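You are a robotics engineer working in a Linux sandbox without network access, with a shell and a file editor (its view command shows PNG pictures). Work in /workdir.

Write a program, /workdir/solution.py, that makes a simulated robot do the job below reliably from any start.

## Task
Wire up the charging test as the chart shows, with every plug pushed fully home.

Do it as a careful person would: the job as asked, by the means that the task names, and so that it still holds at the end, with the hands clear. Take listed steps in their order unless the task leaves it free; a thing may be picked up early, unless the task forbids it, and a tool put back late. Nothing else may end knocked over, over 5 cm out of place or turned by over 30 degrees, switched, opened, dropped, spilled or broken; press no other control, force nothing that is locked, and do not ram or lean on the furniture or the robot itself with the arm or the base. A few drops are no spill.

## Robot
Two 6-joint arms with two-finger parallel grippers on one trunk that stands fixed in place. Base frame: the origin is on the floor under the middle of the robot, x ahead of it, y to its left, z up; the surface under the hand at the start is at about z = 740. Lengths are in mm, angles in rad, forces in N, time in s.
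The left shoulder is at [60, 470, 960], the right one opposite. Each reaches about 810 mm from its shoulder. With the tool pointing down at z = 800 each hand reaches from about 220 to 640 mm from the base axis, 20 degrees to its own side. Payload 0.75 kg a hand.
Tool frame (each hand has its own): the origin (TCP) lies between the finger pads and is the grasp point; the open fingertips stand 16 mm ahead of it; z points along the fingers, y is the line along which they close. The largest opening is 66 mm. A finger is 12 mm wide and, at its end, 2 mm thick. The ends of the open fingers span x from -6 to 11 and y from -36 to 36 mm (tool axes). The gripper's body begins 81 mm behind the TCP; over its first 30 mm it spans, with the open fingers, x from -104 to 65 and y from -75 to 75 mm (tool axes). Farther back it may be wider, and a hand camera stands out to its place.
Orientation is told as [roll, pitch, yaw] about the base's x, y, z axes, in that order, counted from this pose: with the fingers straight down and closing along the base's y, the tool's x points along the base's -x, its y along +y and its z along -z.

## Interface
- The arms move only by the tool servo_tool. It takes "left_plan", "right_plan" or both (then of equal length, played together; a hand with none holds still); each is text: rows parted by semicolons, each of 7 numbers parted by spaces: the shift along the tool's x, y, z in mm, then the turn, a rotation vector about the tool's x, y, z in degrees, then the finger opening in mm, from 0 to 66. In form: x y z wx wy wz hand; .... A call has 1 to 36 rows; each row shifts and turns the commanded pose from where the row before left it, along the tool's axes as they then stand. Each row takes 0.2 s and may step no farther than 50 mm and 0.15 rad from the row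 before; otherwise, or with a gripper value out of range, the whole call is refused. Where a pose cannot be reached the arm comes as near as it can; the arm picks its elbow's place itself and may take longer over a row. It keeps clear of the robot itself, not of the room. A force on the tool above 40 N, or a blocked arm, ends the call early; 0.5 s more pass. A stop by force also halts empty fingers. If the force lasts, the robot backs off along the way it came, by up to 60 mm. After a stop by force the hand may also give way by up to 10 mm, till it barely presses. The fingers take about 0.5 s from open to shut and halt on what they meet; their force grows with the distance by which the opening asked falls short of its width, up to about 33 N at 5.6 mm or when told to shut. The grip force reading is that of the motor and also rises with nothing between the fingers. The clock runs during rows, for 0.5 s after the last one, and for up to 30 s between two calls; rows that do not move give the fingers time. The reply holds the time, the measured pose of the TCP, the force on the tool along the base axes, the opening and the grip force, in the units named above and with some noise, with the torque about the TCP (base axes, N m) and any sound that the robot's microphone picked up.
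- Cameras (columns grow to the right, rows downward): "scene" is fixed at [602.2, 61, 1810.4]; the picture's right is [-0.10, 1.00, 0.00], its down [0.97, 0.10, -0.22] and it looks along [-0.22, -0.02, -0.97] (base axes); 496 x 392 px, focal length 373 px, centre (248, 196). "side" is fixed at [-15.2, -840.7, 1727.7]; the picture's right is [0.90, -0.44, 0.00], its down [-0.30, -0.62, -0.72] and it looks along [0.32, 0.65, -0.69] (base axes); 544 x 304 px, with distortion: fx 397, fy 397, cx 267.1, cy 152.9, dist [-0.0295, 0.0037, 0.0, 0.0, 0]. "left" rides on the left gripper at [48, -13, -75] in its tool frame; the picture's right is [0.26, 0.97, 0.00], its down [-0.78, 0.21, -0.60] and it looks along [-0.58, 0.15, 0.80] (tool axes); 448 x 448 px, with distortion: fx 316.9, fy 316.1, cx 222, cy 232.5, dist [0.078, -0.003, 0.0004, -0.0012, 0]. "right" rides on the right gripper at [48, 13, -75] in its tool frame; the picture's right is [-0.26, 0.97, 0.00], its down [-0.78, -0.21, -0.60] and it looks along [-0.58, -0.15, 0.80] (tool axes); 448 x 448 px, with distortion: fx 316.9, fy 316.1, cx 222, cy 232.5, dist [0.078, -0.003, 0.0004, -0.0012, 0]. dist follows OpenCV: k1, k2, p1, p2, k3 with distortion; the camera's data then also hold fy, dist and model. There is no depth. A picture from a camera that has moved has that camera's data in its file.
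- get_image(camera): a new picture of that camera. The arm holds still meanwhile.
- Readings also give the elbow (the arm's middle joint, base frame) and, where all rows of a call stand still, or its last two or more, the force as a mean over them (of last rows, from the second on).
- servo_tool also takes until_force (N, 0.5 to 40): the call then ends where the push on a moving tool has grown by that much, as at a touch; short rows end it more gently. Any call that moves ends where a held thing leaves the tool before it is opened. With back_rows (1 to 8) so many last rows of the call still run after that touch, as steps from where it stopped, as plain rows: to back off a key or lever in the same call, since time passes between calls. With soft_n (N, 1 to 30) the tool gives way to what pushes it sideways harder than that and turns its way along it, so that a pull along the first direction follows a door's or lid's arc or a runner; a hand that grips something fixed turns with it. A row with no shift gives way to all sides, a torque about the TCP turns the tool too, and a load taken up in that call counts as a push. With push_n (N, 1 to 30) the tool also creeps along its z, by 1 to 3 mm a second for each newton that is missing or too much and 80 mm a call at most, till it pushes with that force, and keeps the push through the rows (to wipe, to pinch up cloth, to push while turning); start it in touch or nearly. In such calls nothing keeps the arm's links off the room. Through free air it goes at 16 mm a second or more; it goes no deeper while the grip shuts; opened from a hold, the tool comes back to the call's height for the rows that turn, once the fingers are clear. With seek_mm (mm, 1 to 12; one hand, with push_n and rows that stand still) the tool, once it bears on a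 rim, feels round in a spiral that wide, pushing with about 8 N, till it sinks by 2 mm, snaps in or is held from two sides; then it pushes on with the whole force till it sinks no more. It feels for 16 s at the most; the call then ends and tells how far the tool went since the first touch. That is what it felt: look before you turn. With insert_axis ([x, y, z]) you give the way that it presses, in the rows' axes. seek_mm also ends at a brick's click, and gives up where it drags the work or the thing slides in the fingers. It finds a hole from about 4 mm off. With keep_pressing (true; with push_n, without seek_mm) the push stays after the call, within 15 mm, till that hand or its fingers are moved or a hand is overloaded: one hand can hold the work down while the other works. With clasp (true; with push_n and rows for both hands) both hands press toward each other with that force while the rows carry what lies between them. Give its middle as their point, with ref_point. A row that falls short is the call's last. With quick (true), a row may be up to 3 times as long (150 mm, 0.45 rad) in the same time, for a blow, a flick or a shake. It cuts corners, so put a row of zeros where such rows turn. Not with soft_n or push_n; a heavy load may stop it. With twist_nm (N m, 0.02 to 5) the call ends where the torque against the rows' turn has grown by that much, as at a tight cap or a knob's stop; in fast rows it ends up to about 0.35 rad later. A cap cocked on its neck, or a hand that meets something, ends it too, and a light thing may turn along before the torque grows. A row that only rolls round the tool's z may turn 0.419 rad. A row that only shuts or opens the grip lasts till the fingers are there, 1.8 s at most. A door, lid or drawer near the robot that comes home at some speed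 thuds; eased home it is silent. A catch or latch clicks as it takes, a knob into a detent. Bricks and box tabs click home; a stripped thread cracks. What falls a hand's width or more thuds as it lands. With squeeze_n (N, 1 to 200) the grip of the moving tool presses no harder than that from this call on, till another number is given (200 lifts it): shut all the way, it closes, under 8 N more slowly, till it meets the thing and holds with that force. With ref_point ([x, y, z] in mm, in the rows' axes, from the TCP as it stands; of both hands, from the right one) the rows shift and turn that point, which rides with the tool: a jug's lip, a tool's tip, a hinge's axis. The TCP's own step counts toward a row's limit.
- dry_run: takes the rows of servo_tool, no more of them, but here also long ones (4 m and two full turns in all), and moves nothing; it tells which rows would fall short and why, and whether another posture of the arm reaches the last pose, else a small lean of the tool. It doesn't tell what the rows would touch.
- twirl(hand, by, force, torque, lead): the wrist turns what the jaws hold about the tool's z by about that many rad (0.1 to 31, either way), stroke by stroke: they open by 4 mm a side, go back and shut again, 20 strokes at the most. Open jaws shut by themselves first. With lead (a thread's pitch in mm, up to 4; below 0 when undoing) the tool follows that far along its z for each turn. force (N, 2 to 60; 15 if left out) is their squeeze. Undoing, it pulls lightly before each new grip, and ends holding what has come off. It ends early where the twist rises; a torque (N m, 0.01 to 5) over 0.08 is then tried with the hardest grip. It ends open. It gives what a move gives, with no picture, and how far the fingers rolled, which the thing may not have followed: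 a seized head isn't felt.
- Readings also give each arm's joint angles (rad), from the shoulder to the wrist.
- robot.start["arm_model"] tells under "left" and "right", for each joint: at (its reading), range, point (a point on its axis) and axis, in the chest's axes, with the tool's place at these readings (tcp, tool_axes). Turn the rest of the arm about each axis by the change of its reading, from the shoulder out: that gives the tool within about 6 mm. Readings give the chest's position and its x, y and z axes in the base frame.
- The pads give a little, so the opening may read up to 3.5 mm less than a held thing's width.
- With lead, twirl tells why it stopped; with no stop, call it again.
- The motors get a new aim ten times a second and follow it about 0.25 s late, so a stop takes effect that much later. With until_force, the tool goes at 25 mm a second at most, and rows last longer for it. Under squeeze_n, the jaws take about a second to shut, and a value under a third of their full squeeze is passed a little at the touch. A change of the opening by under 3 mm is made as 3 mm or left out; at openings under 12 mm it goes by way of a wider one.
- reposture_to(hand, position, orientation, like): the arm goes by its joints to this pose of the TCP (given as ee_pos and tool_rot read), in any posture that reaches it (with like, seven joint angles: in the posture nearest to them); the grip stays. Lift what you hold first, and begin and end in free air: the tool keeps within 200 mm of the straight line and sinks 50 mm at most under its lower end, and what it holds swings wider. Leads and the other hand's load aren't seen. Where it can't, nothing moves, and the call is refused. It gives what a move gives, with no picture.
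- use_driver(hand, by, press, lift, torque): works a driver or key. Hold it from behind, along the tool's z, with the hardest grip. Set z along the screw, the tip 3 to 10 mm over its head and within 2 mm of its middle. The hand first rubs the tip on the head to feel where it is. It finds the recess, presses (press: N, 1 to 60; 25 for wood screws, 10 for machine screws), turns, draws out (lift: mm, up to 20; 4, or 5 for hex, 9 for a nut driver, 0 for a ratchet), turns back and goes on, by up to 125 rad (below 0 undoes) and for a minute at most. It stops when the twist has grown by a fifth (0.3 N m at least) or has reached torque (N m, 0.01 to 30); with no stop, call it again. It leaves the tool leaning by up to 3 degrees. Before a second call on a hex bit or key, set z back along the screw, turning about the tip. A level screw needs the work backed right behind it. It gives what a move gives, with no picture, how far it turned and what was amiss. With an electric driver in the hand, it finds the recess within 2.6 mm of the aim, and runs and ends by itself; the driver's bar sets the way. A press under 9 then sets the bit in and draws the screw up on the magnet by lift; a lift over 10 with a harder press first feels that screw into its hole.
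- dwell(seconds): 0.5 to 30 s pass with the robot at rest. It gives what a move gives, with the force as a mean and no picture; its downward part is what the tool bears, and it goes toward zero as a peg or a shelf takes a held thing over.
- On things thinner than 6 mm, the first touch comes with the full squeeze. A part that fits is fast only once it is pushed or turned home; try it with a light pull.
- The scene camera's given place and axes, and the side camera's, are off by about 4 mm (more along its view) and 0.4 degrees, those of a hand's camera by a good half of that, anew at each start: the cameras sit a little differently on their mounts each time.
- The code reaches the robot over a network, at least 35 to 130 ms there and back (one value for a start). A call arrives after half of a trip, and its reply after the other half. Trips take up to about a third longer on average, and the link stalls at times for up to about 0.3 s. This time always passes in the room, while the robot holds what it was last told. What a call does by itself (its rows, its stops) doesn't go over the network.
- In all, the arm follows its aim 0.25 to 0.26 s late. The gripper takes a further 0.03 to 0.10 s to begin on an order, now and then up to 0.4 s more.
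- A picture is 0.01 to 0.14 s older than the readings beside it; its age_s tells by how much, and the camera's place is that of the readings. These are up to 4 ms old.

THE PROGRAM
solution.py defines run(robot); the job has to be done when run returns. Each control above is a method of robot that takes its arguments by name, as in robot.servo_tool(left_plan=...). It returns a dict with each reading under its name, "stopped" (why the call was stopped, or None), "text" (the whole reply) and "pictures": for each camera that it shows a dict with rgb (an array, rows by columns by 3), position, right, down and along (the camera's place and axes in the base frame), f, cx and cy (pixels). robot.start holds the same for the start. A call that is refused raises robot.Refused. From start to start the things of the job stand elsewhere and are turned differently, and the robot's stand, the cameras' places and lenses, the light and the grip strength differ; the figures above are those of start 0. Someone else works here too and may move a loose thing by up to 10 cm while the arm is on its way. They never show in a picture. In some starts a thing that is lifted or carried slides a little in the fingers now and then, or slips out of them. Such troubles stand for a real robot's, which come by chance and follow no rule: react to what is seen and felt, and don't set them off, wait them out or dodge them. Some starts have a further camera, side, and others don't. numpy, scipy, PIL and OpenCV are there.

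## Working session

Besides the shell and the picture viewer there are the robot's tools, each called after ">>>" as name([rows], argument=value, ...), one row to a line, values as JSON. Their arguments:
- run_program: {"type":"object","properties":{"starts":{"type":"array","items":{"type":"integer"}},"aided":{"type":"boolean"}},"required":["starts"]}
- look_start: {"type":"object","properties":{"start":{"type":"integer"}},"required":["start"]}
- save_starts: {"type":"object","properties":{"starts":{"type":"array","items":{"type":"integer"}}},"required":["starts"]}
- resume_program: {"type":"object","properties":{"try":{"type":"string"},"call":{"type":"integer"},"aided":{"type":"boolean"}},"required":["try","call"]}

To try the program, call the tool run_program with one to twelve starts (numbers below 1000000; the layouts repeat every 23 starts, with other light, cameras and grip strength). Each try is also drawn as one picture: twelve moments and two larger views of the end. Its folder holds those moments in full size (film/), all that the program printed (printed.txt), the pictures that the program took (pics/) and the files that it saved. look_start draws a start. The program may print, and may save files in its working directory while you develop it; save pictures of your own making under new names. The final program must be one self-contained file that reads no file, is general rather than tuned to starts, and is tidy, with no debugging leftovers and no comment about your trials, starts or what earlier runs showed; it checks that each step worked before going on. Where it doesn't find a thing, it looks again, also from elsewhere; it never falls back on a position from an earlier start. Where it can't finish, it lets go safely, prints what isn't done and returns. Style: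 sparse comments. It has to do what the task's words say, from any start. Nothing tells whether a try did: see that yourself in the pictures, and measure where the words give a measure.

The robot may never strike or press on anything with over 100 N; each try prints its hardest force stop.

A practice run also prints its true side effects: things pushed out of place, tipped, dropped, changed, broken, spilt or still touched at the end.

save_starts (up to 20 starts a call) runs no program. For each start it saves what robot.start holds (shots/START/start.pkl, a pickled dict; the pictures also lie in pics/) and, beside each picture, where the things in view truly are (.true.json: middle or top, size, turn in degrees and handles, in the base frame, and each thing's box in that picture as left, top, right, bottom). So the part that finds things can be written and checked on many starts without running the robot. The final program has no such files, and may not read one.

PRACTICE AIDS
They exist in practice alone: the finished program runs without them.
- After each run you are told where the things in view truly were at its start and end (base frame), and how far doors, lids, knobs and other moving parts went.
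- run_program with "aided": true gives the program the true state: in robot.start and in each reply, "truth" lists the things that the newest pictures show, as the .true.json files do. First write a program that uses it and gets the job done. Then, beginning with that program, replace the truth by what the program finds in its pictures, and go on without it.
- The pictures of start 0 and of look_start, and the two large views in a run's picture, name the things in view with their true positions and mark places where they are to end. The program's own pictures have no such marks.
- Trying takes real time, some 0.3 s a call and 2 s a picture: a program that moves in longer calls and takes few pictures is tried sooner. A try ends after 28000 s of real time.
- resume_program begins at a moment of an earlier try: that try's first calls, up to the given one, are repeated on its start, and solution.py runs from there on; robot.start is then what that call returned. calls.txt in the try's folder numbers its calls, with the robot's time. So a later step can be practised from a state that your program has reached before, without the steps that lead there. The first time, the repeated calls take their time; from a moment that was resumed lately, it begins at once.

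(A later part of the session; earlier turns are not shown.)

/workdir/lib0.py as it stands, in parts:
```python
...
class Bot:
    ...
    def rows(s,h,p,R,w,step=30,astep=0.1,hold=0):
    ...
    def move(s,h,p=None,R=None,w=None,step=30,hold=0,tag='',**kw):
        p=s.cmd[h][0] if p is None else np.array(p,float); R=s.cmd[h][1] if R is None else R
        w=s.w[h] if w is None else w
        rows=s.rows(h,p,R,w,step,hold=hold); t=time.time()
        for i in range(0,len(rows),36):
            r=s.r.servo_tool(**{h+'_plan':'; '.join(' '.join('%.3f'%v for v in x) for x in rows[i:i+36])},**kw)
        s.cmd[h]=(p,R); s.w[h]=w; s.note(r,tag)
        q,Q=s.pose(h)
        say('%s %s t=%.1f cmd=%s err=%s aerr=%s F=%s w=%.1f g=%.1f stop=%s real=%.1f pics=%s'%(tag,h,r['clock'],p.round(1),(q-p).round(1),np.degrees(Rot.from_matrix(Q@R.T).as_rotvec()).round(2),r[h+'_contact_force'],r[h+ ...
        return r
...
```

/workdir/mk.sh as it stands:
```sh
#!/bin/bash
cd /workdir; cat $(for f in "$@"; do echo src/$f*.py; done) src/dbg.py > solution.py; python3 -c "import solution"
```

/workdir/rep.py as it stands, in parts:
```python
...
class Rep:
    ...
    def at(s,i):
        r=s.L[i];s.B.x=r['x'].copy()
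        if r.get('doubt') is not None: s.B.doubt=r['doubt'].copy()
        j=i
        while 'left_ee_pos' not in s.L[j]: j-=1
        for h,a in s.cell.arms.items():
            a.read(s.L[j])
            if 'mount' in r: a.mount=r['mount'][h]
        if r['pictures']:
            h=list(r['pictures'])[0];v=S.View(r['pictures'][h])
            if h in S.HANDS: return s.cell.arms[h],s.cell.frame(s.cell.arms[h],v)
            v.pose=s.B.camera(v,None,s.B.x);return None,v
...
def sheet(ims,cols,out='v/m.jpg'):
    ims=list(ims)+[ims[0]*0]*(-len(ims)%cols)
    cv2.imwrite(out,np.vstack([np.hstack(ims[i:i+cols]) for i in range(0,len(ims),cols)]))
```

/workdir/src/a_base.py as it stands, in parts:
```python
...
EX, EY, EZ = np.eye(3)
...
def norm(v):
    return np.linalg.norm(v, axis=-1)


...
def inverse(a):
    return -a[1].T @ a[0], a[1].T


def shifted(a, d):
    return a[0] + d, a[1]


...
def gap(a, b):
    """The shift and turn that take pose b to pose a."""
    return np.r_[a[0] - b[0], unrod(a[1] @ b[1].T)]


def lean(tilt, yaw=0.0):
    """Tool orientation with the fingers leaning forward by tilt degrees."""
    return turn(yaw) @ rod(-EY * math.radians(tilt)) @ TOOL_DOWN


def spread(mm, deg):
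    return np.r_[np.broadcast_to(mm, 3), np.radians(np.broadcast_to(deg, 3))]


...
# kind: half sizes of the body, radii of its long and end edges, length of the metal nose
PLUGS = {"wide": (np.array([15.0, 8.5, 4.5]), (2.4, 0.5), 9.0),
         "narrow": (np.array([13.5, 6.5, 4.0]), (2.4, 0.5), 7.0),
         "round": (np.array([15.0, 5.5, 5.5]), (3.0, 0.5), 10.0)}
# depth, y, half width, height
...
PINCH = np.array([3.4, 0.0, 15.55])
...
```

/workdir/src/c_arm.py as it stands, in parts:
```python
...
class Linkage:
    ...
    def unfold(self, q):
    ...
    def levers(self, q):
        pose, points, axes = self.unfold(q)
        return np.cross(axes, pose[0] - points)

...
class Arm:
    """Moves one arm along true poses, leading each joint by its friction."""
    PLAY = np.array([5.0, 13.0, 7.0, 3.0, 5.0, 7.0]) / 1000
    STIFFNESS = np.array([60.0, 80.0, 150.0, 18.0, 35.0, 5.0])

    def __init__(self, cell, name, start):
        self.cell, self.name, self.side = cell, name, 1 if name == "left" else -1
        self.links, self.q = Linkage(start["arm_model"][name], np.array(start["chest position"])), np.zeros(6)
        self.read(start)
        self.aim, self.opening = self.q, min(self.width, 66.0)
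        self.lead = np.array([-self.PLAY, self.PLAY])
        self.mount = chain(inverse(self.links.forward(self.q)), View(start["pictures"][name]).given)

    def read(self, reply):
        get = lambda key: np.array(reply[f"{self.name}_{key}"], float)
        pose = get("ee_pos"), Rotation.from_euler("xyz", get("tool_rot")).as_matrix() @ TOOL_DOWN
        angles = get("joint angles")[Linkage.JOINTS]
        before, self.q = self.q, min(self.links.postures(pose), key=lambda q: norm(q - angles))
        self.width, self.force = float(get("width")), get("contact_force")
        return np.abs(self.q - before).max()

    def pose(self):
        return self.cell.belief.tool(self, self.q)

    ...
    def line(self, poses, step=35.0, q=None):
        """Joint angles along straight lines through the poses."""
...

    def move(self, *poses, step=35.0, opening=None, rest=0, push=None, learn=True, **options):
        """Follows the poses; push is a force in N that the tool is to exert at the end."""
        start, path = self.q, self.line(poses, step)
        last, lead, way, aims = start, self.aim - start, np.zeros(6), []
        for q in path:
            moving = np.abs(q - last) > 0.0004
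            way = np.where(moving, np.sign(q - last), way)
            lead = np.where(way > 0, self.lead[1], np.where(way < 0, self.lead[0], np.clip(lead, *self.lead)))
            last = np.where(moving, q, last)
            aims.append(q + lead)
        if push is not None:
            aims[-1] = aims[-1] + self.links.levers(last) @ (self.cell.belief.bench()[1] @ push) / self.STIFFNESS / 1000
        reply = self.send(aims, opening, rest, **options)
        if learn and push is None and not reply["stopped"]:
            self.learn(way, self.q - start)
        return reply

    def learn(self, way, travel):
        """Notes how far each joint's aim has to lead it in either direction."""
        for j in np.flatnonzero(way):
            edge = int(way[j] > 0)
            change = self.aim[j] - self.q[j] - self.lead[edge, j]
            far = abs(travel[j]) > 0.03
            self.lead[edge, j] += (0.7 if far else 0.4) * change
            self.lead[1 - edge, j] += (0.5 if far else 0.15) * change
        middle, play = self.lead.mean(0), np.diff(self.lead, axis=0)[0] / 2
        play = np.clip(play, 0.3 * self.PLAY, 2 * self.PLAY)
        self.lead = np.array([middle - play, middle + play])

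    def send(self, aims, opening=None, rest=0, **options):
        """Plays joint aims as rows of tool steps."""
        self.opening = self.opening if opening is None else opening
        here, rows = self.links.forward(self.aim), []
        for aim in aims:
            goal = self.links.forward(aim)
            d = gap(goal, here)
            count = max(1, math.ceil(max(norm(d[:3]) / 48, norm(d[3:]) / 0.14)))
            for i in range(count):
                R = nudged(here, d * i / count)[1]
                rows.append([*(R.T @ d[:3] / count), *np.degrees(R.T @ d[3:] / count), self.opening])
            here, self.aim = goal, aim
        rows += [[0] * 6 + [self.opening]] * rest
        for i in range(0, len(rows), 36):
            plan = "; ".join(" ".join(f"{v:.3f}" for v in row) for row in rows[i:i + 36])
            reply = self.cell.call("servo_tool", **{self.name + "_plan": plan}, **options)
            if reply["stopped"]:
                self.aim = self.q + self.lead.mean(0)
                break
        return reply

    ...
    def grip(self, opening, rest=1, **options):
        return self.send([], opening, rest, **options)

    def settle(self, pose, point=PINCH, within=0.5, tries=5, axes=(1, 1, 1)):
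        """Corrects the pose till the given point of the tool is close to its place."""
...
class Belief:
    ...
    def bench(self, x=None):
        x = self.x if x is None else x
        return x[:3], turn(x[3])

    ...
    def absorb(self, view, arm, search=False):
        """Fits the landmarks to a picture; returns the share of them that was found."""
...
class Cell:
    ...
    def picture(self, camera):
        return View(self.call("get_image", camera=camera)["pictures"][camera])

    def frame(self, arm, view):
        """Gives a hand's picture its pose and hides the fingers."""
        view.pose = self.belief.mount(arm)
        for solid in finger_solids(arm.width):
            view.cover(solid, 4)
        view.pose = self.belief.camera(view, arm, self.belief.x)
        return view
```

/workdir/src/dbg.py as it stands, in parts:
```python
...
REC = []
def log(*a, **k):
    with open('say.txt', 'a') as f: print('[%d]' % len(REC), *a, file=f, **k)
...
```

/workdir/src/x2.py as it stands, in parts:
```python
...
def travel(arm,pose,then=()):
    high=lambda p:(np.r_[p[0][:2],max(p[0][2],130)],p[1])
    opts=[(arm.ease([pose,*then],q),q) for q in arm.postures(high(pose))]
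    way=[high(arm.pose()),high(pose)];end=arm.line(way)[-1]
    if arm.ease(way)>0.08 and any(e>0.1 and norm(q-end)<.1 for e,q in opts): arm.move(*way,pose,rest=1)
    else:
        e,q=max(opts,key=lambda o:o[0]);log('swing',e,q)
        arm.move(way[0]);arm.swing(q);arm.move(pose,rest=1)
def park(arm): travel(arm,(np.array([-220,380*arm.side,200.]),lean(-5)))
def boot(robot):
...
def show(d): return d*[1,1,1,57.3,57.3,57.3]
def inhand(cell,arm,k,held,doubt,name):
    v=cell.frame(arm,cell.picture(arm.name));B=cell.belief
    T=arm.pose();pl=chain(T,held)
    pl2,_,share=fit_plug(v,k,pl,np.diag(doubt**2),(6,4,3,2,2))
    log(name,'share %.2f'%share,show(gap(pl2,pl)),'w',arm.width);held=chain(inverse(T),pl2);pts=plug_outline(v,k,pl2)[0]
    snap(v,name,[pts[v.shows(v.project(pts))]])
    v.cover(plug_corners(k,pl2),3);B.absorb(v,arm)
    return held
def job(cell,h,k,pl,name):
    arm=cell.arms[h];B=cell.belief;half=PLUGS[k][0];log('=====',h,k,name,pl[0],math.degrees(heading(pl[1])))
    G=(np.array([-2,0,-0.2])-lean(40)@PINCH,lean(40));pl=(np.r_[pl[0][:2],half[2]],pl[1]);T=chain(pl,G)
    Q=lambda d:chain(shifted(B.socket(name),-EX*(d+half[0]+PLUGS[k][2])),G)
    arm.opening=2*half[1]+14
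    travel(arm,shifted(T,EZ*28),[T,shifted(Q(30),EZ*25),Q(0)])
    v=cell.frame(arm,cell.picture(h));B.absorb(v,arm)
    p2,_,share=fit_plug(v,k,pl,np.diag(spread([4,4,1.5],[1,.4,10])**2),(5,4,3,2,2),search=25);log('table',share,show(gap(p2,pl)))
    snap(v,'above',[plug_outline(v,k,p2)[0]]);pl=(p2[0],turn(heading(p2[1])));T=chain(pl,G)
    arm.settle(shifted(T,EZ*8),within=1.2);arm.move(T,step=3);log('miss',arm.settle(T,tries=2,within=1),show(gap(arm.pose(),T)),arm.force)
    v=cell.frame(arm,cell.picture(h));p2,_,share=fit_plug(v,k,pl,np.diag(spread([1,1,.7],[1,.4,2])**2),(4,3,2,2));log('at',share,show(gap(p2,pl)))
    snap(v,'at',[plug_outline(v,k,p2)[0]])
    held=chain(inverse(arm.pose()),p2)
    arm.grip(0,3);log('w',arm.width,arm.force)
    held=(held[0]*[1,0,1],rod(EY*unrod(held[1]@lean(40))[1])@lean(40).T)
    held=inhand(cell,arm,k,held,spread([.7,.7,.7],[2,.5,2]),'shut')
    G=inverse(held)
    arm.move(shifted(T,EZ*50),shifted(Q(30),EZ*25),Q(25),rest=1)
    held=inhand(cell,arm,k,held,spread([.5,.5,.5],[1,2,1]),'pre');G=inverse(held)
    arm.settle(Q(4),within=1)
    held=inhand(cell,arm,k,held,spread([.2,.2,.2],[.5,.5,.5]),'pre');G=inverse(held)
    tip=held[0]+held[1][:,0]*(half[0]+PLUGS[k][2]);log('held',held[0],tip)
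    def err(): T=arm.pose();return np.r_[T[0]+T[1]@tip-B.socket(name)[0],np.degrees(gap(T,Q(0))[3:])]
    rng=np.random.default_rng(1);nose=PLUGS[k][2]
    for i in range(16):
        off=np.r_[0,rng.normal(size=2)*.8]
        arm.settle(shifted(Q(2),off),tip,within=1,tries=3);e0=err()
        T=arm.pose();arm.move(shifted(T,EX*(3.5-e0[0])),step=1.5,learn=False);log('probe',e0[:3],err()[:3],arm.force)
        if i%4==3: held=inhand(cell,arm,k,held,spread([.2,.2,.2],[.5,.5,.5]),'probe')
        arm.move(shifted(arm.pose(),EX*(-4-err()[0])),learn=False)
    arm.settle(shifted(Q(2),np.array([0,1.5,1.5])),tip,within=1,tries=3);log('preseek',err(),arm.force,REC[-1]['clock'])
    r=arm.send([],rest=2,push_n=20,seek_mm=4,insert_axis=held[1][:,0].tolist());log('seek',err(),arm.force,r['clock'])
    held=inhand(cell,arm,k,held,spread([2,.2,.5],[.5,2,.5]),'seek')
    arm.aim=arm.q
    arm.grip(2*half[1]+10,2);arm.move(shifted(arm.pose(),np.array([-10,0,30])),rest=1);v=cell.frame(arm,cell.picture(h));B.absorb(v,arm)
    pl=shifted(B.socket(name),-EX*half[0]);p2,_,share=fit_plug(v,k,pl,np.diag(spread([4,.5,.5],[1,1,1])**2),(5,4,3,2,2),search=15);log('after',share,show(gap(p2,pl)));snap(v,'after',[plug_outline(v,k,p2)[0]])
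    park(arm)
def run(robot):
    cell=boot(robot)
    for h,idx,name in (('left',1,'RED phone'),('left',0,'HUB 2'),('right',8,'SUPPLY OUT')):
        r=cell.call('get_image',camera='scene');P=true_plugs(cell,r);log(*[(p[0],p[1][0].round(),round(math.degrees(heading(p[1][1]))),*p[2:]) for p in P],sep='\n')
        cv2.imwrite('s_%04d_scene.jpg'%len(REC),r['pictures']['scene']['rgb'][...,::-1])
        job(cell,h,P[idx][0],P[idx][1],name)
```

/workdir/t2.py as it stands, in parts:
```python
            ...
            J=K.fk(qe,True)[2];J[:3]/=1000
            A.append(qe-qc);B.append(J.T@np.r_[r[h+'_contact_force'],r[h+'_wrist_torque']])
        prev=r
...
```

```bash
cd /workdir; cat > t3.py <<'E'
from rep import *
X={h:[] for h in S.HANDS}
for run in ('007','009','010'):
  try: R=Rep(run)
  except Exception: continue
  for i,r in enumerate(R.L[1:],1):
    if 'left_ee_pos' in r and not r['stopped']:
      for h,a in R.cell.arms.items():
        if h+'_plan' not in r['args']: continue
        aim,q,lead=r['aim'][h];pose,P,A=a.links.unfold(q)
        tau=-(a.links.levers(q)@np.array(r[h+'_contact_force'])/1000+A@np.array(r[h+'_wrist_torque']))
        X[h].append(np.r_[aim-q,tau,i+1000*int(run)])
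ims=[]
for h in S.HANDS:
  x=np.array(X[h])
  for j in range(6):
    im=np.full((320,320,3),255,np.uint8);sx=np.percentile(abs(x[:,j]),99.5)*1.1;sy=np.percentile(abs(x[:,6+j]),99.5)*1.1
    for a,b,c in x[:,[j,6+j,12]]: cv2.circle(im,(int(160+160*a/sx),int(160-160*b/sy)),2,(255,0,0) if c<10000 else (0,0,255),-1)
    cv2.line(im,(0,160),(320,160),(0,0,0));cv2.line(im,(160,0),(160,320),(0,0,0))
    cv2.putText(im,'%s%d %.3f %.2f K%.0f'%(h[0],j,sx,sy,sy/sx),(5,20),0,.6,(0,0,0),1);ims.append(im)
sheet(ims,6)
E
python3 t3.py
```

```text
(no output)
```

View /workdir/v/m.jpg

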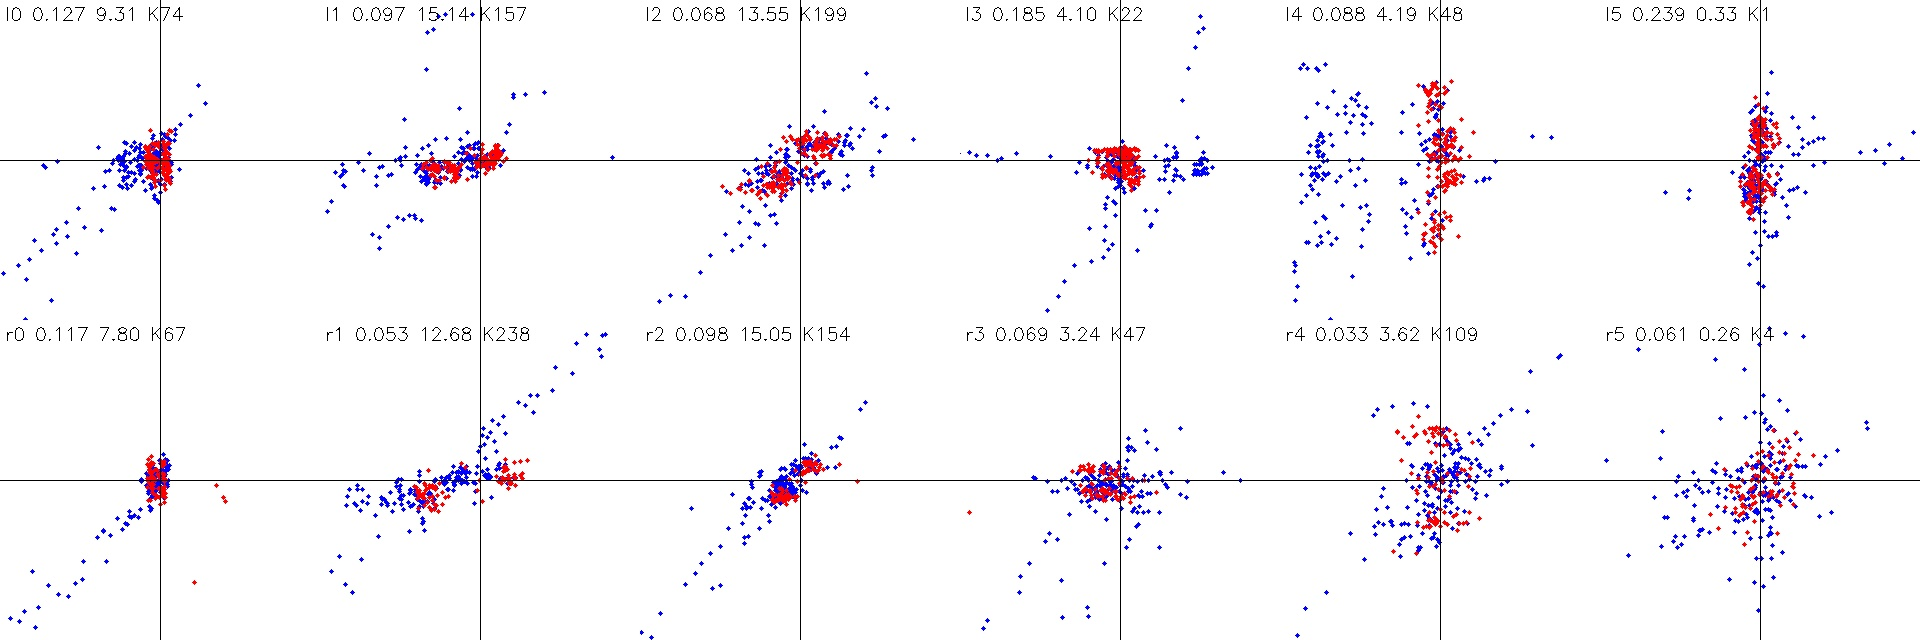

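```bash
cd /workdir; cat > t3.py <<'E'
from rep import *
R=Rep('009');X=[]
seq=[]
for i,r in enumerate(R.L[1:],1):
    if 'left_ee_pos' not in r: continue
    h='left' if 'left_plan' in r['args'] else 'right';a=R.cell.arms[h]
    aim,q,lead=r['aim'][h];F=np.array(r[h+'_contact_force'])
    if r['stopped'] or S.norm(F)<11:
        if len(seq)>2:
            s=np.array(seq);print(h,i,len(s),'F',s[0,12:],s[-1,12:])
            d=s-s.mean(0);print('   dq',(s[-1,:6]-s[0,:6])*1000,'dtau',s[-1,6:12]-s[0,6:12],'K',(d[:,6:12]*d[:,:6]).sum(0)/(d[:,:6]**2).sum(0));X.append(d)
        seq=[]
    else: seq.append(np.r_[aim-q,-a.links.levers(q)@F/1000,F])
d=np.vstack(X);print((d[:,6:12]**2).sum(0)/(d[:,:6]*d[:,6:12]).sum(0),(d[:,6:12]*d[:,:6]).sum(0)/(d[:,:6]**2).sum(0))
E
python3 t3.py
```

```text
left 29 4 F [-8.5 10.3  9.5] [-7.6  8.2 14.2]
   dq [-1.27  4.04 17.84 11.54 -9.15 -9.33] dtau [-0.42  3.18  2.17  0.58  0.3   0.  ] K [298.32 872.87 158.63  58.2  -34.71   0.  ]
left 50 9 F [-8.9  6.4  3.5] [-29.4   0.5  -3.6]
   dq [-114.34  -54.53  -20.7   -81.84  -18.44   12.62] dtau [-10.7   -5.56  -4.95  -2.66   1.01   0.  ] K [ 97.08 106.76 216.79  31.58 -42.84   0.  ]
left 146 11 F [-10.2   4.5   5.7] [-38.6   3.3   1.2]
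   dq [-87.46 -35.72 -55.29 -37.65  19.59   3.05] dtau [ -6.54  -5.84 -10.16  -1.73   1.58   0.  ] K [ 78.65 143.27 196.85  35.31  86.57   0.  ]
left 206 8 F [-6.7 10.2 12.2] [ 2.3  5.5 37.6]
   dq [ 59.02  51.25  18.16  53.36 -31.36 -37.9 ] dtau [ 1.97 14.58  8.16  4.21 -0.39  0.  ] K [ 50.52 232.67 237.26  77.68   0.66   0.  ]
left 216 4 F [-6.4  9.9  1.9] [  6.8 -11.7  -4.1]
   dq [ -5.18 -42.45  36.96  -5.33  -9.62  10.68] dtau [-3.73  0.17  4.4   0.19  4.54  0.  ] K [ 278.62   -7.81   96.33  -17.   -128.44    0.  ]
left 224 3 F [  6.5 -11.8  -3.8] [-7.2 10.6  2.5]
   dq [ 13.68  34.34 -25.05   0.01   7.68 -16.12] dtau [ 3.89 -0.11 -4.44 -0.14 -4.7   0.  ] K [ 285.36  -16.06  195.58 -218.5  -546.06    0.  ]
right 258 4 F [-9.  -9.1 17.6] [ 3.1  0.9 17.7]
   dq [ 11.49  10.82  28.42  41.47  18.69 -43.51] dtau [ 1.38  3.03  5.44 -0.01  2.35  0.  ] K [ 85.49 243.63 185.12  -0.24 121.17   0.  ]
right 326 7 F [-15.7  -1.9   5.3] [-33.3  -3.6   7. ]
   dq [-39.25  -8.55 -34.61 -32.41 -14.48  21.61] dtau [-3.17 -1.85 -5.6  -1.05 -0.18  0.  ] K [ 83.1  141.89 167.63  18.8   36.53   0.  ]
right 330 3 F [-34.3  -2.7  -1.6] [-38.6  -4.1  -2.1]
   dq [-20.33  -9.99 -11.8  -11.04  -3.46  18.22] dtau [-0.3  -0.97 -1.83 -0.33  0.08  0.  ] K [ 14.61 106.66 155.46  10.11 -12.77   0.  ]
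right 417 4 F [-9.6  3.6 -9.2] [-27.1  -0.7  -9.5]
   dq [-52.04   4.28 -28.7  -30.16   1.55   0.09] dtau [-3.84 -2.72 -5.46 -1.48 -0.8   0.  ] K [  74.47  201.29  211.54   52.83 -416.42    0.  ]
right 436 5 F [-0.9  1.4 12.5] [-8.1 -7.4 28.6]
   dq [  7.44  32.73  -9.33   0.08 -19.23  -6.  ] dtau [ 1.41  4.59 -1.37 -0.14 -2.46  0.  ] K [ 61.84 156.72 146.23  14.29 123.41   0.  ]
[ 98.81 185.2  222.38  49.36 853.61    nan] [ 85.97 125.92 180.9   34.39  20.7    0.  ]/workdir/t3.py:14: RuntimeWarning: invalid value encountered in divide
  d=np.vstack(X);print((d[:,6:12]**2).sum(0)/(d[:,:6]*d[:,6:12]).sum(0),(d[:,6:12]*d[:,:6]).sum(0)/(d[:,:6]**2).sum(0))
```

```bash
cd /workdir; cat > t3.py <<'E'
from rep import *
D=[]
for run,h,hi in (('009','left',49),('010','left',96),('010','right',290),('009','right',257)):
  R=Rep(run);a=R.cell.arms[h];prev=None
  for i,r in enumerate(R.L[1:hi+1],1):
    if 'left_ee_pos' not in r or h+'_plan' not in r['args']: continue
    aim,q,lead=r['aim'][h];w=np.r_[r[h+'_contact_force'],r[h+'_wrist_torque']];J=np.r_[a.links.levers(q).T/1000,a.links.unfold(q)[2].T]
    if prev is not None and S.norm(q-prev[0])<.15: D.append((aim-q-prev[1],w-prev[2],J))
    prev=q,aim-q,w
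print(len(D))
def test(name,f):
    A=np.vstack([f(J)*d for d,w,J in D]);b=np.concatenate([-w[:3] for d,w,J in D]);k=np.linalg.lstsq(A,b,rcond=None)[0];print(name,k,(A@k-b).std(),b.std())
test('pos',lambda J:np.linalg.pinv(J[:3].T))
for l in (0,.003,.01,.03,.1,.3): test('full %g'%l,lambda J:np.linalg.solve(J@J.T+np.diag([1e-6]*3+[l]*3),J)[:3])
for l in (.001,.003,.01,.03): test('damp %g'%l,lambda J:np.linalg.solve(J@J.T+l*np.eye(6),J)[:3])
E
python3 t3.py
```

```text
181
pos [ -6.14  93.18 151.5  122.21 142.39   0.  ] 2.1116505887281325 6.035660841599452
full 0 [ 44.19  97.6   84.66  -9.74 -56.13   6.79] 1.7407786196329877 6.035660841599452
full 0.003 [ 43.39  96.74  86.64 -12.57 -54.76   8.  ] 1.74204259017014 6.035660841599452
full 0.01 [ 42.19  95.45  89.94 -15.4  -53.24   9.58] 1.7543645672606285 6.035660841599452
full 0.03 [ 40.28  93.34  96.3  -17.43 -49.13  11.02] 1.7924658684298278 6.035660841599452
full 0.1 [ 37.62  90.86 107.68  -9.8  -24.65   8.78] 1.8757161349346663 6.035660841599452
full 0.3 [ 28.36  91.98 119.92  26.95 104.02  17.77] 1.9226869975530978 6.035660841599452
damp 0.001 [ 43.82  98.02  92.09 -12.99 -54.97   9.01] 1.7475025959748125 6.035660841599452
damp 0.003 [ 42.98  99.65 104.61 -17.44 -50.44  13.18] 1.7803353507926274 6.035660841599452
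damp 0.01 [ 42.51 106.73 140.66 -21.25 -37.25  22.35] 1.9264893777266052 6.035660841599452
damp 0.03 [ 47.12 130.26 222.96  -5.57 -14.39  37.32] 2.1875781478546994 6.035660841599452
```

```bash
cd /workdir; python3 - <<'E'
s=open('src/x2.py').read()
a=s.index("def inhand(")
s=s[:a]+'''def run(robot):
    cell=boot(robot);B=cell.belief;rng=np.random.default_rng(0)
    Arm.STIFFNESS=np.array([80.,180,200,45,60,10])
    for h,y in (('left',105),('right',-180),('right',-85)):
        arm=cell.arms[h];arm.opening=0
        T=(np.array([-35,y,3.])-lean(40)@PINCH,lean(40));travel(arm,shifted(T,EZ*15))
        for i in range(3): arm.move(shifted(T,EZ*(10-3*i)))
        arm.move(T);arm.move(shifted(T,-EZ*1.5),learn=False);q0=arm.q.copy();mid=arm.lead.mean(0)
        v=cell.frame(arm,cell.picture(h));B.absorb(v,arm);log('BASE',h,len(REC))
        for i in range(36):
            fz=rng.uniform(3,24);F=np.r_[rng.uniform(-.5,.5,2)*fz,-fz]
            r=arm.send([q0+mid+arm.links.levers(q0)@F/1000/Arm.STIFFNESS],rest=3)
            log(F,arm.force,show(gap(arm.pose(),T)))
            if r['stopped']: break
            if i%2: cell.picture(h)
        arm.send([q0+mid]);park(arm)
'''
open('src/x3.py','w').write(s)
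E
./mk.sh a_ b_ c_ x3
```

```text
(no output)
```

>>> run_program(starts=[0], aided=true)

```text
start 0: the program ran to its end; ended at 211 s after 203 calls; force stops 0; side effects: none; picture: runs/011_start0/film.png
truly, at the start (base frame, mm): charging lead middle [366.0, 351.0, 742.0]; wide plug middle [466.0, 376.0, 744.0], turned -106.0 degrees; narrow plug middle [437.0, 277.0, 744.0], turned -106.0 degrees; charging lead middle [367.0, -25.0, 742.0]; wide plug middle [398.0, 66.0, 744.0], turned -56.0 degrees; narrow plug middle [477.0, -9.0, 744.0], turned -54.0 degrees; charging lead middle [376.0, -16.0, 743.0]; wide plug middle [466.0, 36.0, 744.0], turned -92.0 degrees; narrow plug middle [463.0, -69.0, 744.0], turned -88.0 degrees; charging lead middle [274.0, -347.0, 741.0]; wide plug middle [336.0, -265.0, 744.0], turned -68.0 degrees; narrow plug middle [376.0, -361.0, 744.0], turned -68.0 degrees; power lead middle [357.0, -157.0, 742.0]; round plug middle [457.0, -130.0, 745.0], turned -105.0 degrees; round plug middle [431.0, -230.0, 745.0], turned -105.0 degrees; cased phone middle [611.0, 163.0, 776.0], turned -90.0 degrees
truly, at the end (base frame, mm): charging lead middle [366.0, 351.0, 742.0]; wide plug middle [466.0, 376.0, 744.0], turned -106.0 degrees; narrow plug middle [437.0, 277.0, 744.0], turned -106.0 degrees; charging lead middle [367.0, -25.0, 742.0]; wide plug middle [398.0, 66.0, 744.0], turned -56.0 degrees; narrow plug middle [477.0, -9.0, 744.0], turned -54.0 degrees; charging lead middle [376.0, -16.0, 743.0]; wide plug middle [466.0, 36.0, 744.0], turned -92.0 degrees; narrow plug middle [463.0, -69.0, 744.0], turned -88.0 degrees; charging lead middle [274.0, -347.0, 741.0]; wide plug middle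 [336.0, -265.0, 744.0], turned -68.0 degrees; narrow plug middle [376.0, -361.0, 744.0], turned -68.0 degrees; power lead middle [357.0, -157.0, 742.0]; round plug middle [457.0, -130.0, 745.0], turned -105.0 degrees; round plug middle [431.0, -230.0, 745.0], turned -105.0 degrees; cased phone middle [598.0, -318.0, 776.0], turned -90.0 degrees
```

```bash
cd /workdir/runs/011_start0; cut -c1-220 say.txt | tail -n +15 | head -60
```

```text
[21] absorb left n 41 blur 2.6 share 0.83
[21] BASE left 21
[22] [ -3.77  -7.52 -16.38] [ 1.5 10.8 20.7] [ 2.18  2.6   0.45  0.19 -0.19  0.55]
[23] [ 1.05  1.38 -3.35] [-0.8 -3.1  4.6] [ 1.97  1.89  0.35  0.02 -0.19  0.68]
[25] [  3.61   0.69 -15.74] [-6.3  2.8 20.9] [ 2.28  2.08  0.44  0.11 -0.3   0.87]
[26] [  7.15 -11.26 -22.64] [-9.7 14.4 30.1] [ 2.38  2.24  0.18  0.11 -0.08  0.63]
[28] [ -9.8    4.82 -21.01] [ 7.9 -1.8 26.3] [ 2.27  2.84  0.95  0.25 -0.3   0.85]
[29] [ 2.43  0.28 -6.69] [-5.   2.3  9.2] [ 2.39  1.69  0.59  0.25 -0.09  0.84]
[31] [-0.72 -4.38 -9.29] [-1.5  6.8 12.3] [ 2.37  1.99  0.58  0.25 -0.2   0.78]
[32] [ 0.96  0.83 -5.61] [ 0.3 -2.1  6.5] [ 2.27  1.69  0.58  0.25 -0.2   0.84]
[34] [ -1.85   7.92 -15.92] [  5.5 -10.1  18.9] [ 2.47  2.08  0.97  0.26 -0.31  0.95]
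[35] [  4.38   3.55 -23.6 ] [-2.9 -2.5 28.4] [ 2.56  2.07  0.87  0.13 -0.31  1.01]
[37] [ -1.94  -6.37 -17.46] [-4.9 11.9 27.5] [ 2.57  2.16  0.49  0.13 -0.2   1.01]
[38] [  0.46  -3.44 -18.15] [-4.5  7.  26.2] [ 2.58  2.06  0.59  0.17 -0.2   1.05]
[40] [  5.14   5.73 -13.2 ] [-7.4 -4.4 19.6] [ 2.56  1.66  0.68  0.17 -0.31  0.99]
[41] [  0.75  -1.87 -10.51] [-4.8  4.1 16.9] [ 2.44  1.85  0.57  0.18 -0.42  0.99]
[43] [ -2.51  -1.68 -15.48] [ 1.1  2.5 21.5] [ 2.44  2.15  0.67  0.18 -0.42  0.98]
[44] [ -5.92   2.67 -21.7 ] [ 4.3 -1.3 28.4] [ 2.23  2.55  0.85  0.27 -0.53  1.06]
[46] [ 1.58  1.37 -4.76] [-6.3  3.4  8.3] [ 2.23  1.74  0.27  0.27 -0.42  0.82]
[47] [ 3.02 -3.54 -8.03] [-5.5  5.2 11.7] [ 2.22  1.74  0.17  0.35 -0.42  0.73]
[49] [ -3.52  -0.5  -10.06] [ 1.4  1.  16. ] [ 2.22  2.03  0.27  0.27 -0.42  0.82]
[50] [ -5.31  -8.84 -19.72] [-0.5 14.1 29.1] [ 2.22  2.62  0.19  0.18 -0.31  0.75]
[52] [ -3.47  -4.7  -11.5 ] [-2.8  9.5 19.4] [ 2.13  2.31  0.2   0.27 -0.26  0.7 ]
[53] [ -3.06   2.61 -15.19] [ 1.3  0.4 19.8] [ 2.26  2.29  0.52  0.18 -0.09  0.97]
[55] [ 3.18 -0.97 -7.19] [-5.1  1.4 11.1] [ 2.33  1.98  0.51  0.27 -0.26  0.75]
[56] [ 0.67  2.23 -5.22] [-1.6 -1.1  9.4] [ 2.2   1.99  0.59  0.36 -0.43  0.65]
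[58] [  5.57  -0.   -12.25] [-7.3  2.6 14.7] [ 2.31  2.07  0.61  0.28 -0.32  0.69]
[59] [  1.43   5.91 -11.93] [ 0.1 -7.4 14.3] [ 2.31  2.17  0.8   0.36 -0.37  0.71]
[61] [ -0.92   5.91 -22.93] [ 0.9 -5.4 28.8] [ 2.41  2.07  0.81  0.28 -0.32  0.69]
[62] [  0.39   3.84 -13.45] [-0.4 -5.1 18.9] [ 2.31  1.77  0.51  0.19 -0.32  0.73]
[64] [  2.75   2.47 -11.71] [-4.  -0.2 15.7] [ 2.22  1.65  0.53  0.19 -0.21  0.84]
[65] [ -8.69   5.17 -22.57] [ 6.  -0.4 29.4] [ 2.42  2.45  0.81  0.15 -0.31  1.09]
[67] [ 10.52 -10.91 -22.48] [-13.8  11.9  30.6] [ 2.39  2.05  0.02  0.07 -0.31  0.73]
[68] [ 10.17   9.66 -21.14] [ -9.2 -10.6  25.3] [ 2.5   1.84  0.63  0.15 -0.32  0.68]
[70] [ 2.89  2.39 -6.12] [-4.5  0.   8.4] [ 2.1   1.74  0.42  0.15 -0.31  0.91]
[71] [ -0.41  -5.42 -20.27] [-2.7  7.3 29.4] [ 2.5   2.33  0.43  0.07 -0.26  0.84]
[73] [  8.4   -4.64 -19.84] [-10.5   6.9  27.2] [ 2.5   1.82  0.34  0.2  -0.21  0.6 ]
[74] [ -0.82   6.17 -14.32] [-1.7 -2.9 21.3] [ 2.39  1.92  0.71  0.29 -0.43  0.79]
[84] absorb right n 56 blur 2.4 share 0.27
[84] BASE right 84
[85] [ 0.89  0.44 -3.85] [-0.6  0.2  4.2] [ 0.78  1.17 -0.27  0.25 -0.16  0.24]
[86] [ 0.79 -1.74 -3.6 ] [-0.8  1.5  5.3] [ 0.8   0.91 -0.24  0.26 -0.28  0.19]
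[88] [  0.24   8.12 -18.92] [ -3.5 -10.5  23.5] [ 1.08  1.32 -0.46  0.34 -0.28  0.32]
[89] [ 1.5  -1.9  -4.39] [-2.2  1.6  6.5] [ 0.89  0.97 -0.37  0.25 -0.16  0.24]
[91] [ -0.71   4.77 -10.23] [-1.  -6.6 13.6] [ 0.88  1.16 -0.27  0.25 -0.16  0.18]
[92] [ -3.57  -3.82 -14.81] [ 2.2  2.2 16.7] [ 0.88  1.05 -0.58  0.21 -0.09  0.26]
[94] [ -5.94  -8.13 -21.65] [ 7.8  8.1 25.2] [ 0.7   1.08 -0.95  0.36 -0.18 -0.14]
[95] [ 0.78  0.49 -9.05] [0.9 0.5 9.2] [ 0.67  1.23 -0.5   0.35 -0.04  0.2 ]
[97] [  1.21  -4.23 -20.  ] [-1.   2.5 21.7] [ 0.78  1.12 -0.79  0.16 -0.03  0.16]
[98] [  3.71   1.48 -11.67] [-2.7  0.6 12.5] [ 0.86  1.2  -0.52  0.2   0.04  0.43]
[100] [ -3.02   1.22 -23.14] [ 3.9 -3.3 27.7] [ 0.77  1.33 -0.8   0.25 -0.03  0.3 ]
[101] [  5.39  -5.49 -15.47] [-1.   8.  11.9] [ 0.77  0.89 -0.72  0.35  0.08  0.13]
[103] [  4.73  -5.27 -11.54] [-1.9  7.6 10.1] [ 0.77  0.88 -0.71  0.21  0.09  0.14]
[104] [ -1.72   6.69 -20.28] [ 0.1 -8.6 27.7] [ 0.86  1.48 -0.62  0.25  0.09  0.23]
[106] [-0.43 -1.35 -3.21] [2.3 2.5 2.3] [ 0.8   0.8  -0.03  0.21 -0.28  0.15]
[107] [ -3.78   3.39 -16.7 ] [ 2.9 -4.4 19.5] [ 1.08  1.06 -0.28  0.16 -0.14  0.4 ]
[109] [ -8.52   8.32 -22.82] [  2.3 -12.6  32.1] [ 0.96  1.61 -0.4   0.01 -0.01  0.56]
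[110] [-0.51 -0.3  -4.25] [-1.1 -1.7  4.9] [ 0.68  0.93 -0.29  0.35 -0.04  0.14]
[112] [  6.32   3.66 -13.27] [-7.1 -5.3 17.5] [ 0.89  1.01 -0.44  0.21 -0.27  0.27]
[113] [-2.18  3.44 -9.49] [-2.2 -7.8 16.1] [ 0.79  1.21 -0.44  0.21 -0.27  0.27]
```

```bash
cd /workdir; cat > t3.py <<'E'
from rep import *
import re
S.log=lambda *a,**k:None
R=Rep('011');txt=open('runs/011_start0/say.txt').read()
for h,i0 in re.findall(r'BASE (\w+) (\d+)',txt):
    i0=int(i0);a=R.cell.arms[h];X=[];Y=[]
    for i in range(i0+1,i0+55):
        r=R.L[i]
        if 'left_ee_pos' in r:
            aim,q,lead=r['aim'][h];F=np.array(r[h+'_contact_force']);X.append(np.r_[aim-q,-a.links.levers(q)@F/1000,F,r[h+'_wrist_torque']])
        else:
            arm,v=R.at(i);B=R.B;T=arm.pose()
            B.doubt=np.eye(55)*1e-10;f=B.FLEX[h];B.doubt[f,f]=np.diag(S.spread(2,.7)**2);B.doubt[4:13,4:13]=np.eye(9)*1e-10
            sh=B.absorb(v,arm,search=True)
            if sh>.5: Y.append(np.r_[F,S.show(S.gap(arm.pose(),T)),arm.pose()[0]+arm.pose()[1]@S.PINCH])
    X=np.array(X);Y=np.array(Y);d=X-X.mean(0)
    print(h,q,'K',(d[:,6:12]**2).sum(0)/((d[:,:6]*d[:,6:12]).sum(0)+1e-9),(d[:,6:12]*d[:,:6]).sum(0)/(d[:,:6]**2).sum(0))
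    if len(Y)>6:
        A=np.c_[Y[:,:3],np.ones(len(Y))];c=np.linalg.lstsq(A,Y[:,3:],rcond=None)[0];print(len(Y),'per 10N',c[:3]*10,c[3],(A@c-Y[:,3:]).std(0),sep='\n')
E
python3 t3.py
```

```text
left [ 0.86  0.84  1.5  -1.09  0.63  1.75] K [ 81.38 218.89 244.5   50.98  81.98   0.  ] [ 79.05 210.09 222.79  45.32  76.66   0.  ]
18
per 10N
[[-0.1  -0.27 -0.13 -0.01  0.01 -0.03 -0.24  0.15  0.03]
 [-0.03 -0.09  0.27  0.   -0.03 -0.02 -0.1   0.04  0.03]
 [-0.25 -0.08 -0.08 -0.03  0.01 -0.03 -0.14  0.11  0.01]]
[  0.19   0.1    0.11  -0.     0.01   0.05 -32.66 107.     3.57]
[0.25 0.18 0.18 0.03 0.01 0.03 0.3  0.16 0.08]
right [ 0.75  0.7   1.8  -1.32  0.45  1.99] K [ 81.87 233.36 222.86  46.48  78.05   0.  ] [ 78.77 222.09 211.96  31.44  74.3    0.  ]
right [ 0.89  0.86  1.43 -0.95  0.62  1.69] K [ 79.22 238.53 278.6   48.67  80.79   0.  ] [ 77.42 225.74 203.76  43.63  72.26   0.  ]
```

```bash
cd /workdir; python3 - <<'E'
s=open('src/c_arm.py').read()
s=s.replace("STIFFNESS = np.array([60.0, 80.0, 150.0, 18.0, 35.0, 5.0])","STIFFNESS = np.array([80.0, 225.0, 225.0, 47.0, 78.0, 10.0])")
s=s.replace("self.aim, self.opening = self.q, min(self.width, 66.0)","self.aim, self.load, self.opening = self.q, np.zeros(6), min(self.width, 66.0)")
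a=s.index("    def move(self, *poses");b=s.index("    def learn(self")
s=s[:a]+'''    def move(self, *poses, step=35.0, opening=None, rest=0, push=None, ramp=1, learn=True, **options):
        """Follows the poses; push is a force in N that the tool builds up over the first ramp rows."""
        start, path = self.q, self.line(poses, step)
        path += path[-1:] * (ramp - len(path))
        load = np.zeros(6)
        if push is not None:
            load = self.links.levers(path[-1]) @ (self.cell.belief.bench()[1] @ push) / self.STIFFNESS / 1000
        last, lead, way, aims = start, self.aim - self.load - start, np.zeros(6), []
        for i, q in enumerate(path, 1):
            moving = np.abs(q - last) > 0.0003
            way = np.where(moving, np.sign(q - last), way)
            lead = np.where(way > 0, self.lead[1], np.where(way < 0, self.lead[0], np.clip(lead, *self.lead)))
            last = np.where(moving, q, last)
            aims.append(q + lead + self.load + (load - self.load) * min(1, i / ramp))
        learn, self.load = learn and not (self.load.any() or load.any()), load
        reply = self.send(aims, opening, rest, **options)
        if learn and not reply["stopped"]:
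            self.learn(way, self.q - start)
        return reply

'''+s[b:]
s=s.replace("                self.aim = self.q + self.lead.mean(0)\n","                self.aim, self.load = self.q, np.zeros(6)\n")
open('src/c_arm.py','w').write(s)
s=open('src/a_base.py').read()
s=s.replace("(2.4, 0.5), 9.0","(2.3, 0.6), 9.0").replace("(2.4, 0.5), 7.0","(2.0, 0.5), 7.0").replace("(3.0, 0.5), 10.0","(3.6, 1.2), 10.0")
open('src/a_base.py','w').write(s)
s=open('src/x2.py').read()
a=s.index("    rng=np.random.default_rng(1)");b=s.index("    arm.grip(2*half[1]+10,2)")
s=s[:a]+'''    nose=PLUGS[k][2];reach=half[0]+nose
    def look(name):
        nonlocal held,G,tip
        held=inhand(cell,arm,k,held,spread([.2,.2,.2],[.5,1.5,.5]),name);G=inverse(held);tip=held[0]+held[1][:,0]*reach;log('   seen',err(),tip)
    log('settle',arm.settle(Q(2),tip,within=.6,tries=6,axes=(.3,1,1)),err())
    arm.move(Q(-1),step=1,learn=False);log('touch',err(),arm.force)
    arm.move(Q(-err()[0]-.3),push=EX*3,ramp=2);log('push3',err(),arm.force);look('touch');x0=err()[0]
    for R in (.6,1,1.4,1.8,2.2,2.6,3,3.5):
        if err()[0]>3: break
        d=-err()[0]-.3
        arm.move(*[shifted(Q(d),np.array([0,R*math.cos(a),R*math.sin(a)])) for a in np.arange(10)*math.pi/4],Q(d),push=EX*4);log('dither',R,err(),arm.force)
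    look('dither')
    if err()[0]>2.5:
        for F in range(6,34,3):
            c=cell.clicks;T=arm.pose()
            r=arm.move(shifted(T,EX*1),push=EX*F,ramp=2);log(F,err(),arm.force,arm.width)
            if r['stopped'] or 'heard' in r['text']: break
        look('in');arm.move(arm.pose(),ramp=4);log('relaxed',err(),arm.force);look('relaxed')
    else:
        arm.move(Q(10),ramp=2);arm.move(shifted(T,EZ*40),shifted(T,EZ*3))
'''+s[b:]
s=s.replace("('left',1,'RED phone'),('left',0,'HUB 2'),('right',8,'SUPPLY OUT')","('left',1,'RED phone'),('left',0,'HUB 2'),('right',8,'SUPPLY OUT'),('right',9,'HUB IN'),('right',7,'YELLOW phone'),('right',6,'METER OUT')")
s=s.replace("spread([4,4,1.5],[1,.4,10])","spread([4,4,.6],[1,.4,10])")
open('src/x4.py','w').write(s)
E
./mk.sh a_ b_ c_ x4
```

```text
(no output)
```

>>> run_program(starts=[0], aided=true)

```text
start 0: the program ran to its end; ended at 305 s after 278 calls; force stops 1, the hardest at 40 N; side effects: none; picture: runs/012_start0/film.png
truly, at the start (base frame, mm): charging lead middle [366.0, 351.0, 742.0]; wide plug middle [466.0, 376.0, 744.0], turned -106.0 degrees; narrow plug middle [437.0, 277.0, 744.0], turned -106.0 degrees; charging lead middle [367.0, -25.0, 742.0]; wide plug middle [398.0, 66.0, 744.0], turned -56.0 degrees; narrow plug middle [477.0, -9.0, 744.0], turned -54.0 degrees; charging lead middle [376.0, -16.0, 743.0]; wide plug middle [466.0, 36.0, 744.0], turned -92.0 degrees; narrow plug middle [463.0, -69.0, 744.0], turned -88.0 degrees; charging lead middle [274.0, -347.0, 741.0]; wide plug middle [336.0, -265.0, 744.0], turned -68.0 degrees; narrow plug middle [376.0, -361.0, 744.0], turned -68.0 degrees; power lead middle [357.0, -157.0, 742.0]; round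 plug middle [457.0, -130.0, 745.0], turned -105.0 degrees; round plug middle [431.0, -230.0, 745.0], turned -105.0 degrees; cased phone middle [611.0, 163.0, 776.0], turned -90.0 degrees
truly, at the end (base frame, mm): charging lead middle [387.0, 327.0, 742.0]; wide plug middle [472.0, 367.0, 744.0], turned -96.0 degrees; narrow plug middle [469.0, 242.0, 744.0], turned -113.0 degrees; charging lead middle [367.0, -25.0, 742.0]; wide plug middle [398.0, 66.0, 744.0], turned -56.0 degrees; narrow plug middle [477.0, -9.0, 744.0], turned -54.0 degrees; charging lead middle [376.0, -16.0, 743.0]; wide plug middle [466.0, 36.0, 744.0], turned -92.0 degrees; narrow plug middle [463.0, -69.0, 744.0], turned -88.0 degrees; charging lead middle [435.0, -287.0, 752.0]; wide plug middle [526.0, -238.0, 776.0], turned -90.0 degrees; narrow plug middle [519.0, -322.0, 744.0], turned -75.0 degrees; power lead middle [458.0, -56.0, 762.0]; round plug middle [527.0, -120.0, 776.0], turned -90.0 degrees; round plug middle [527.0, -41.0, 776.0], turned -88.0 degrees; cased phone middle [611.0, -318.0, 776.0], turned -90.0 degrees
```

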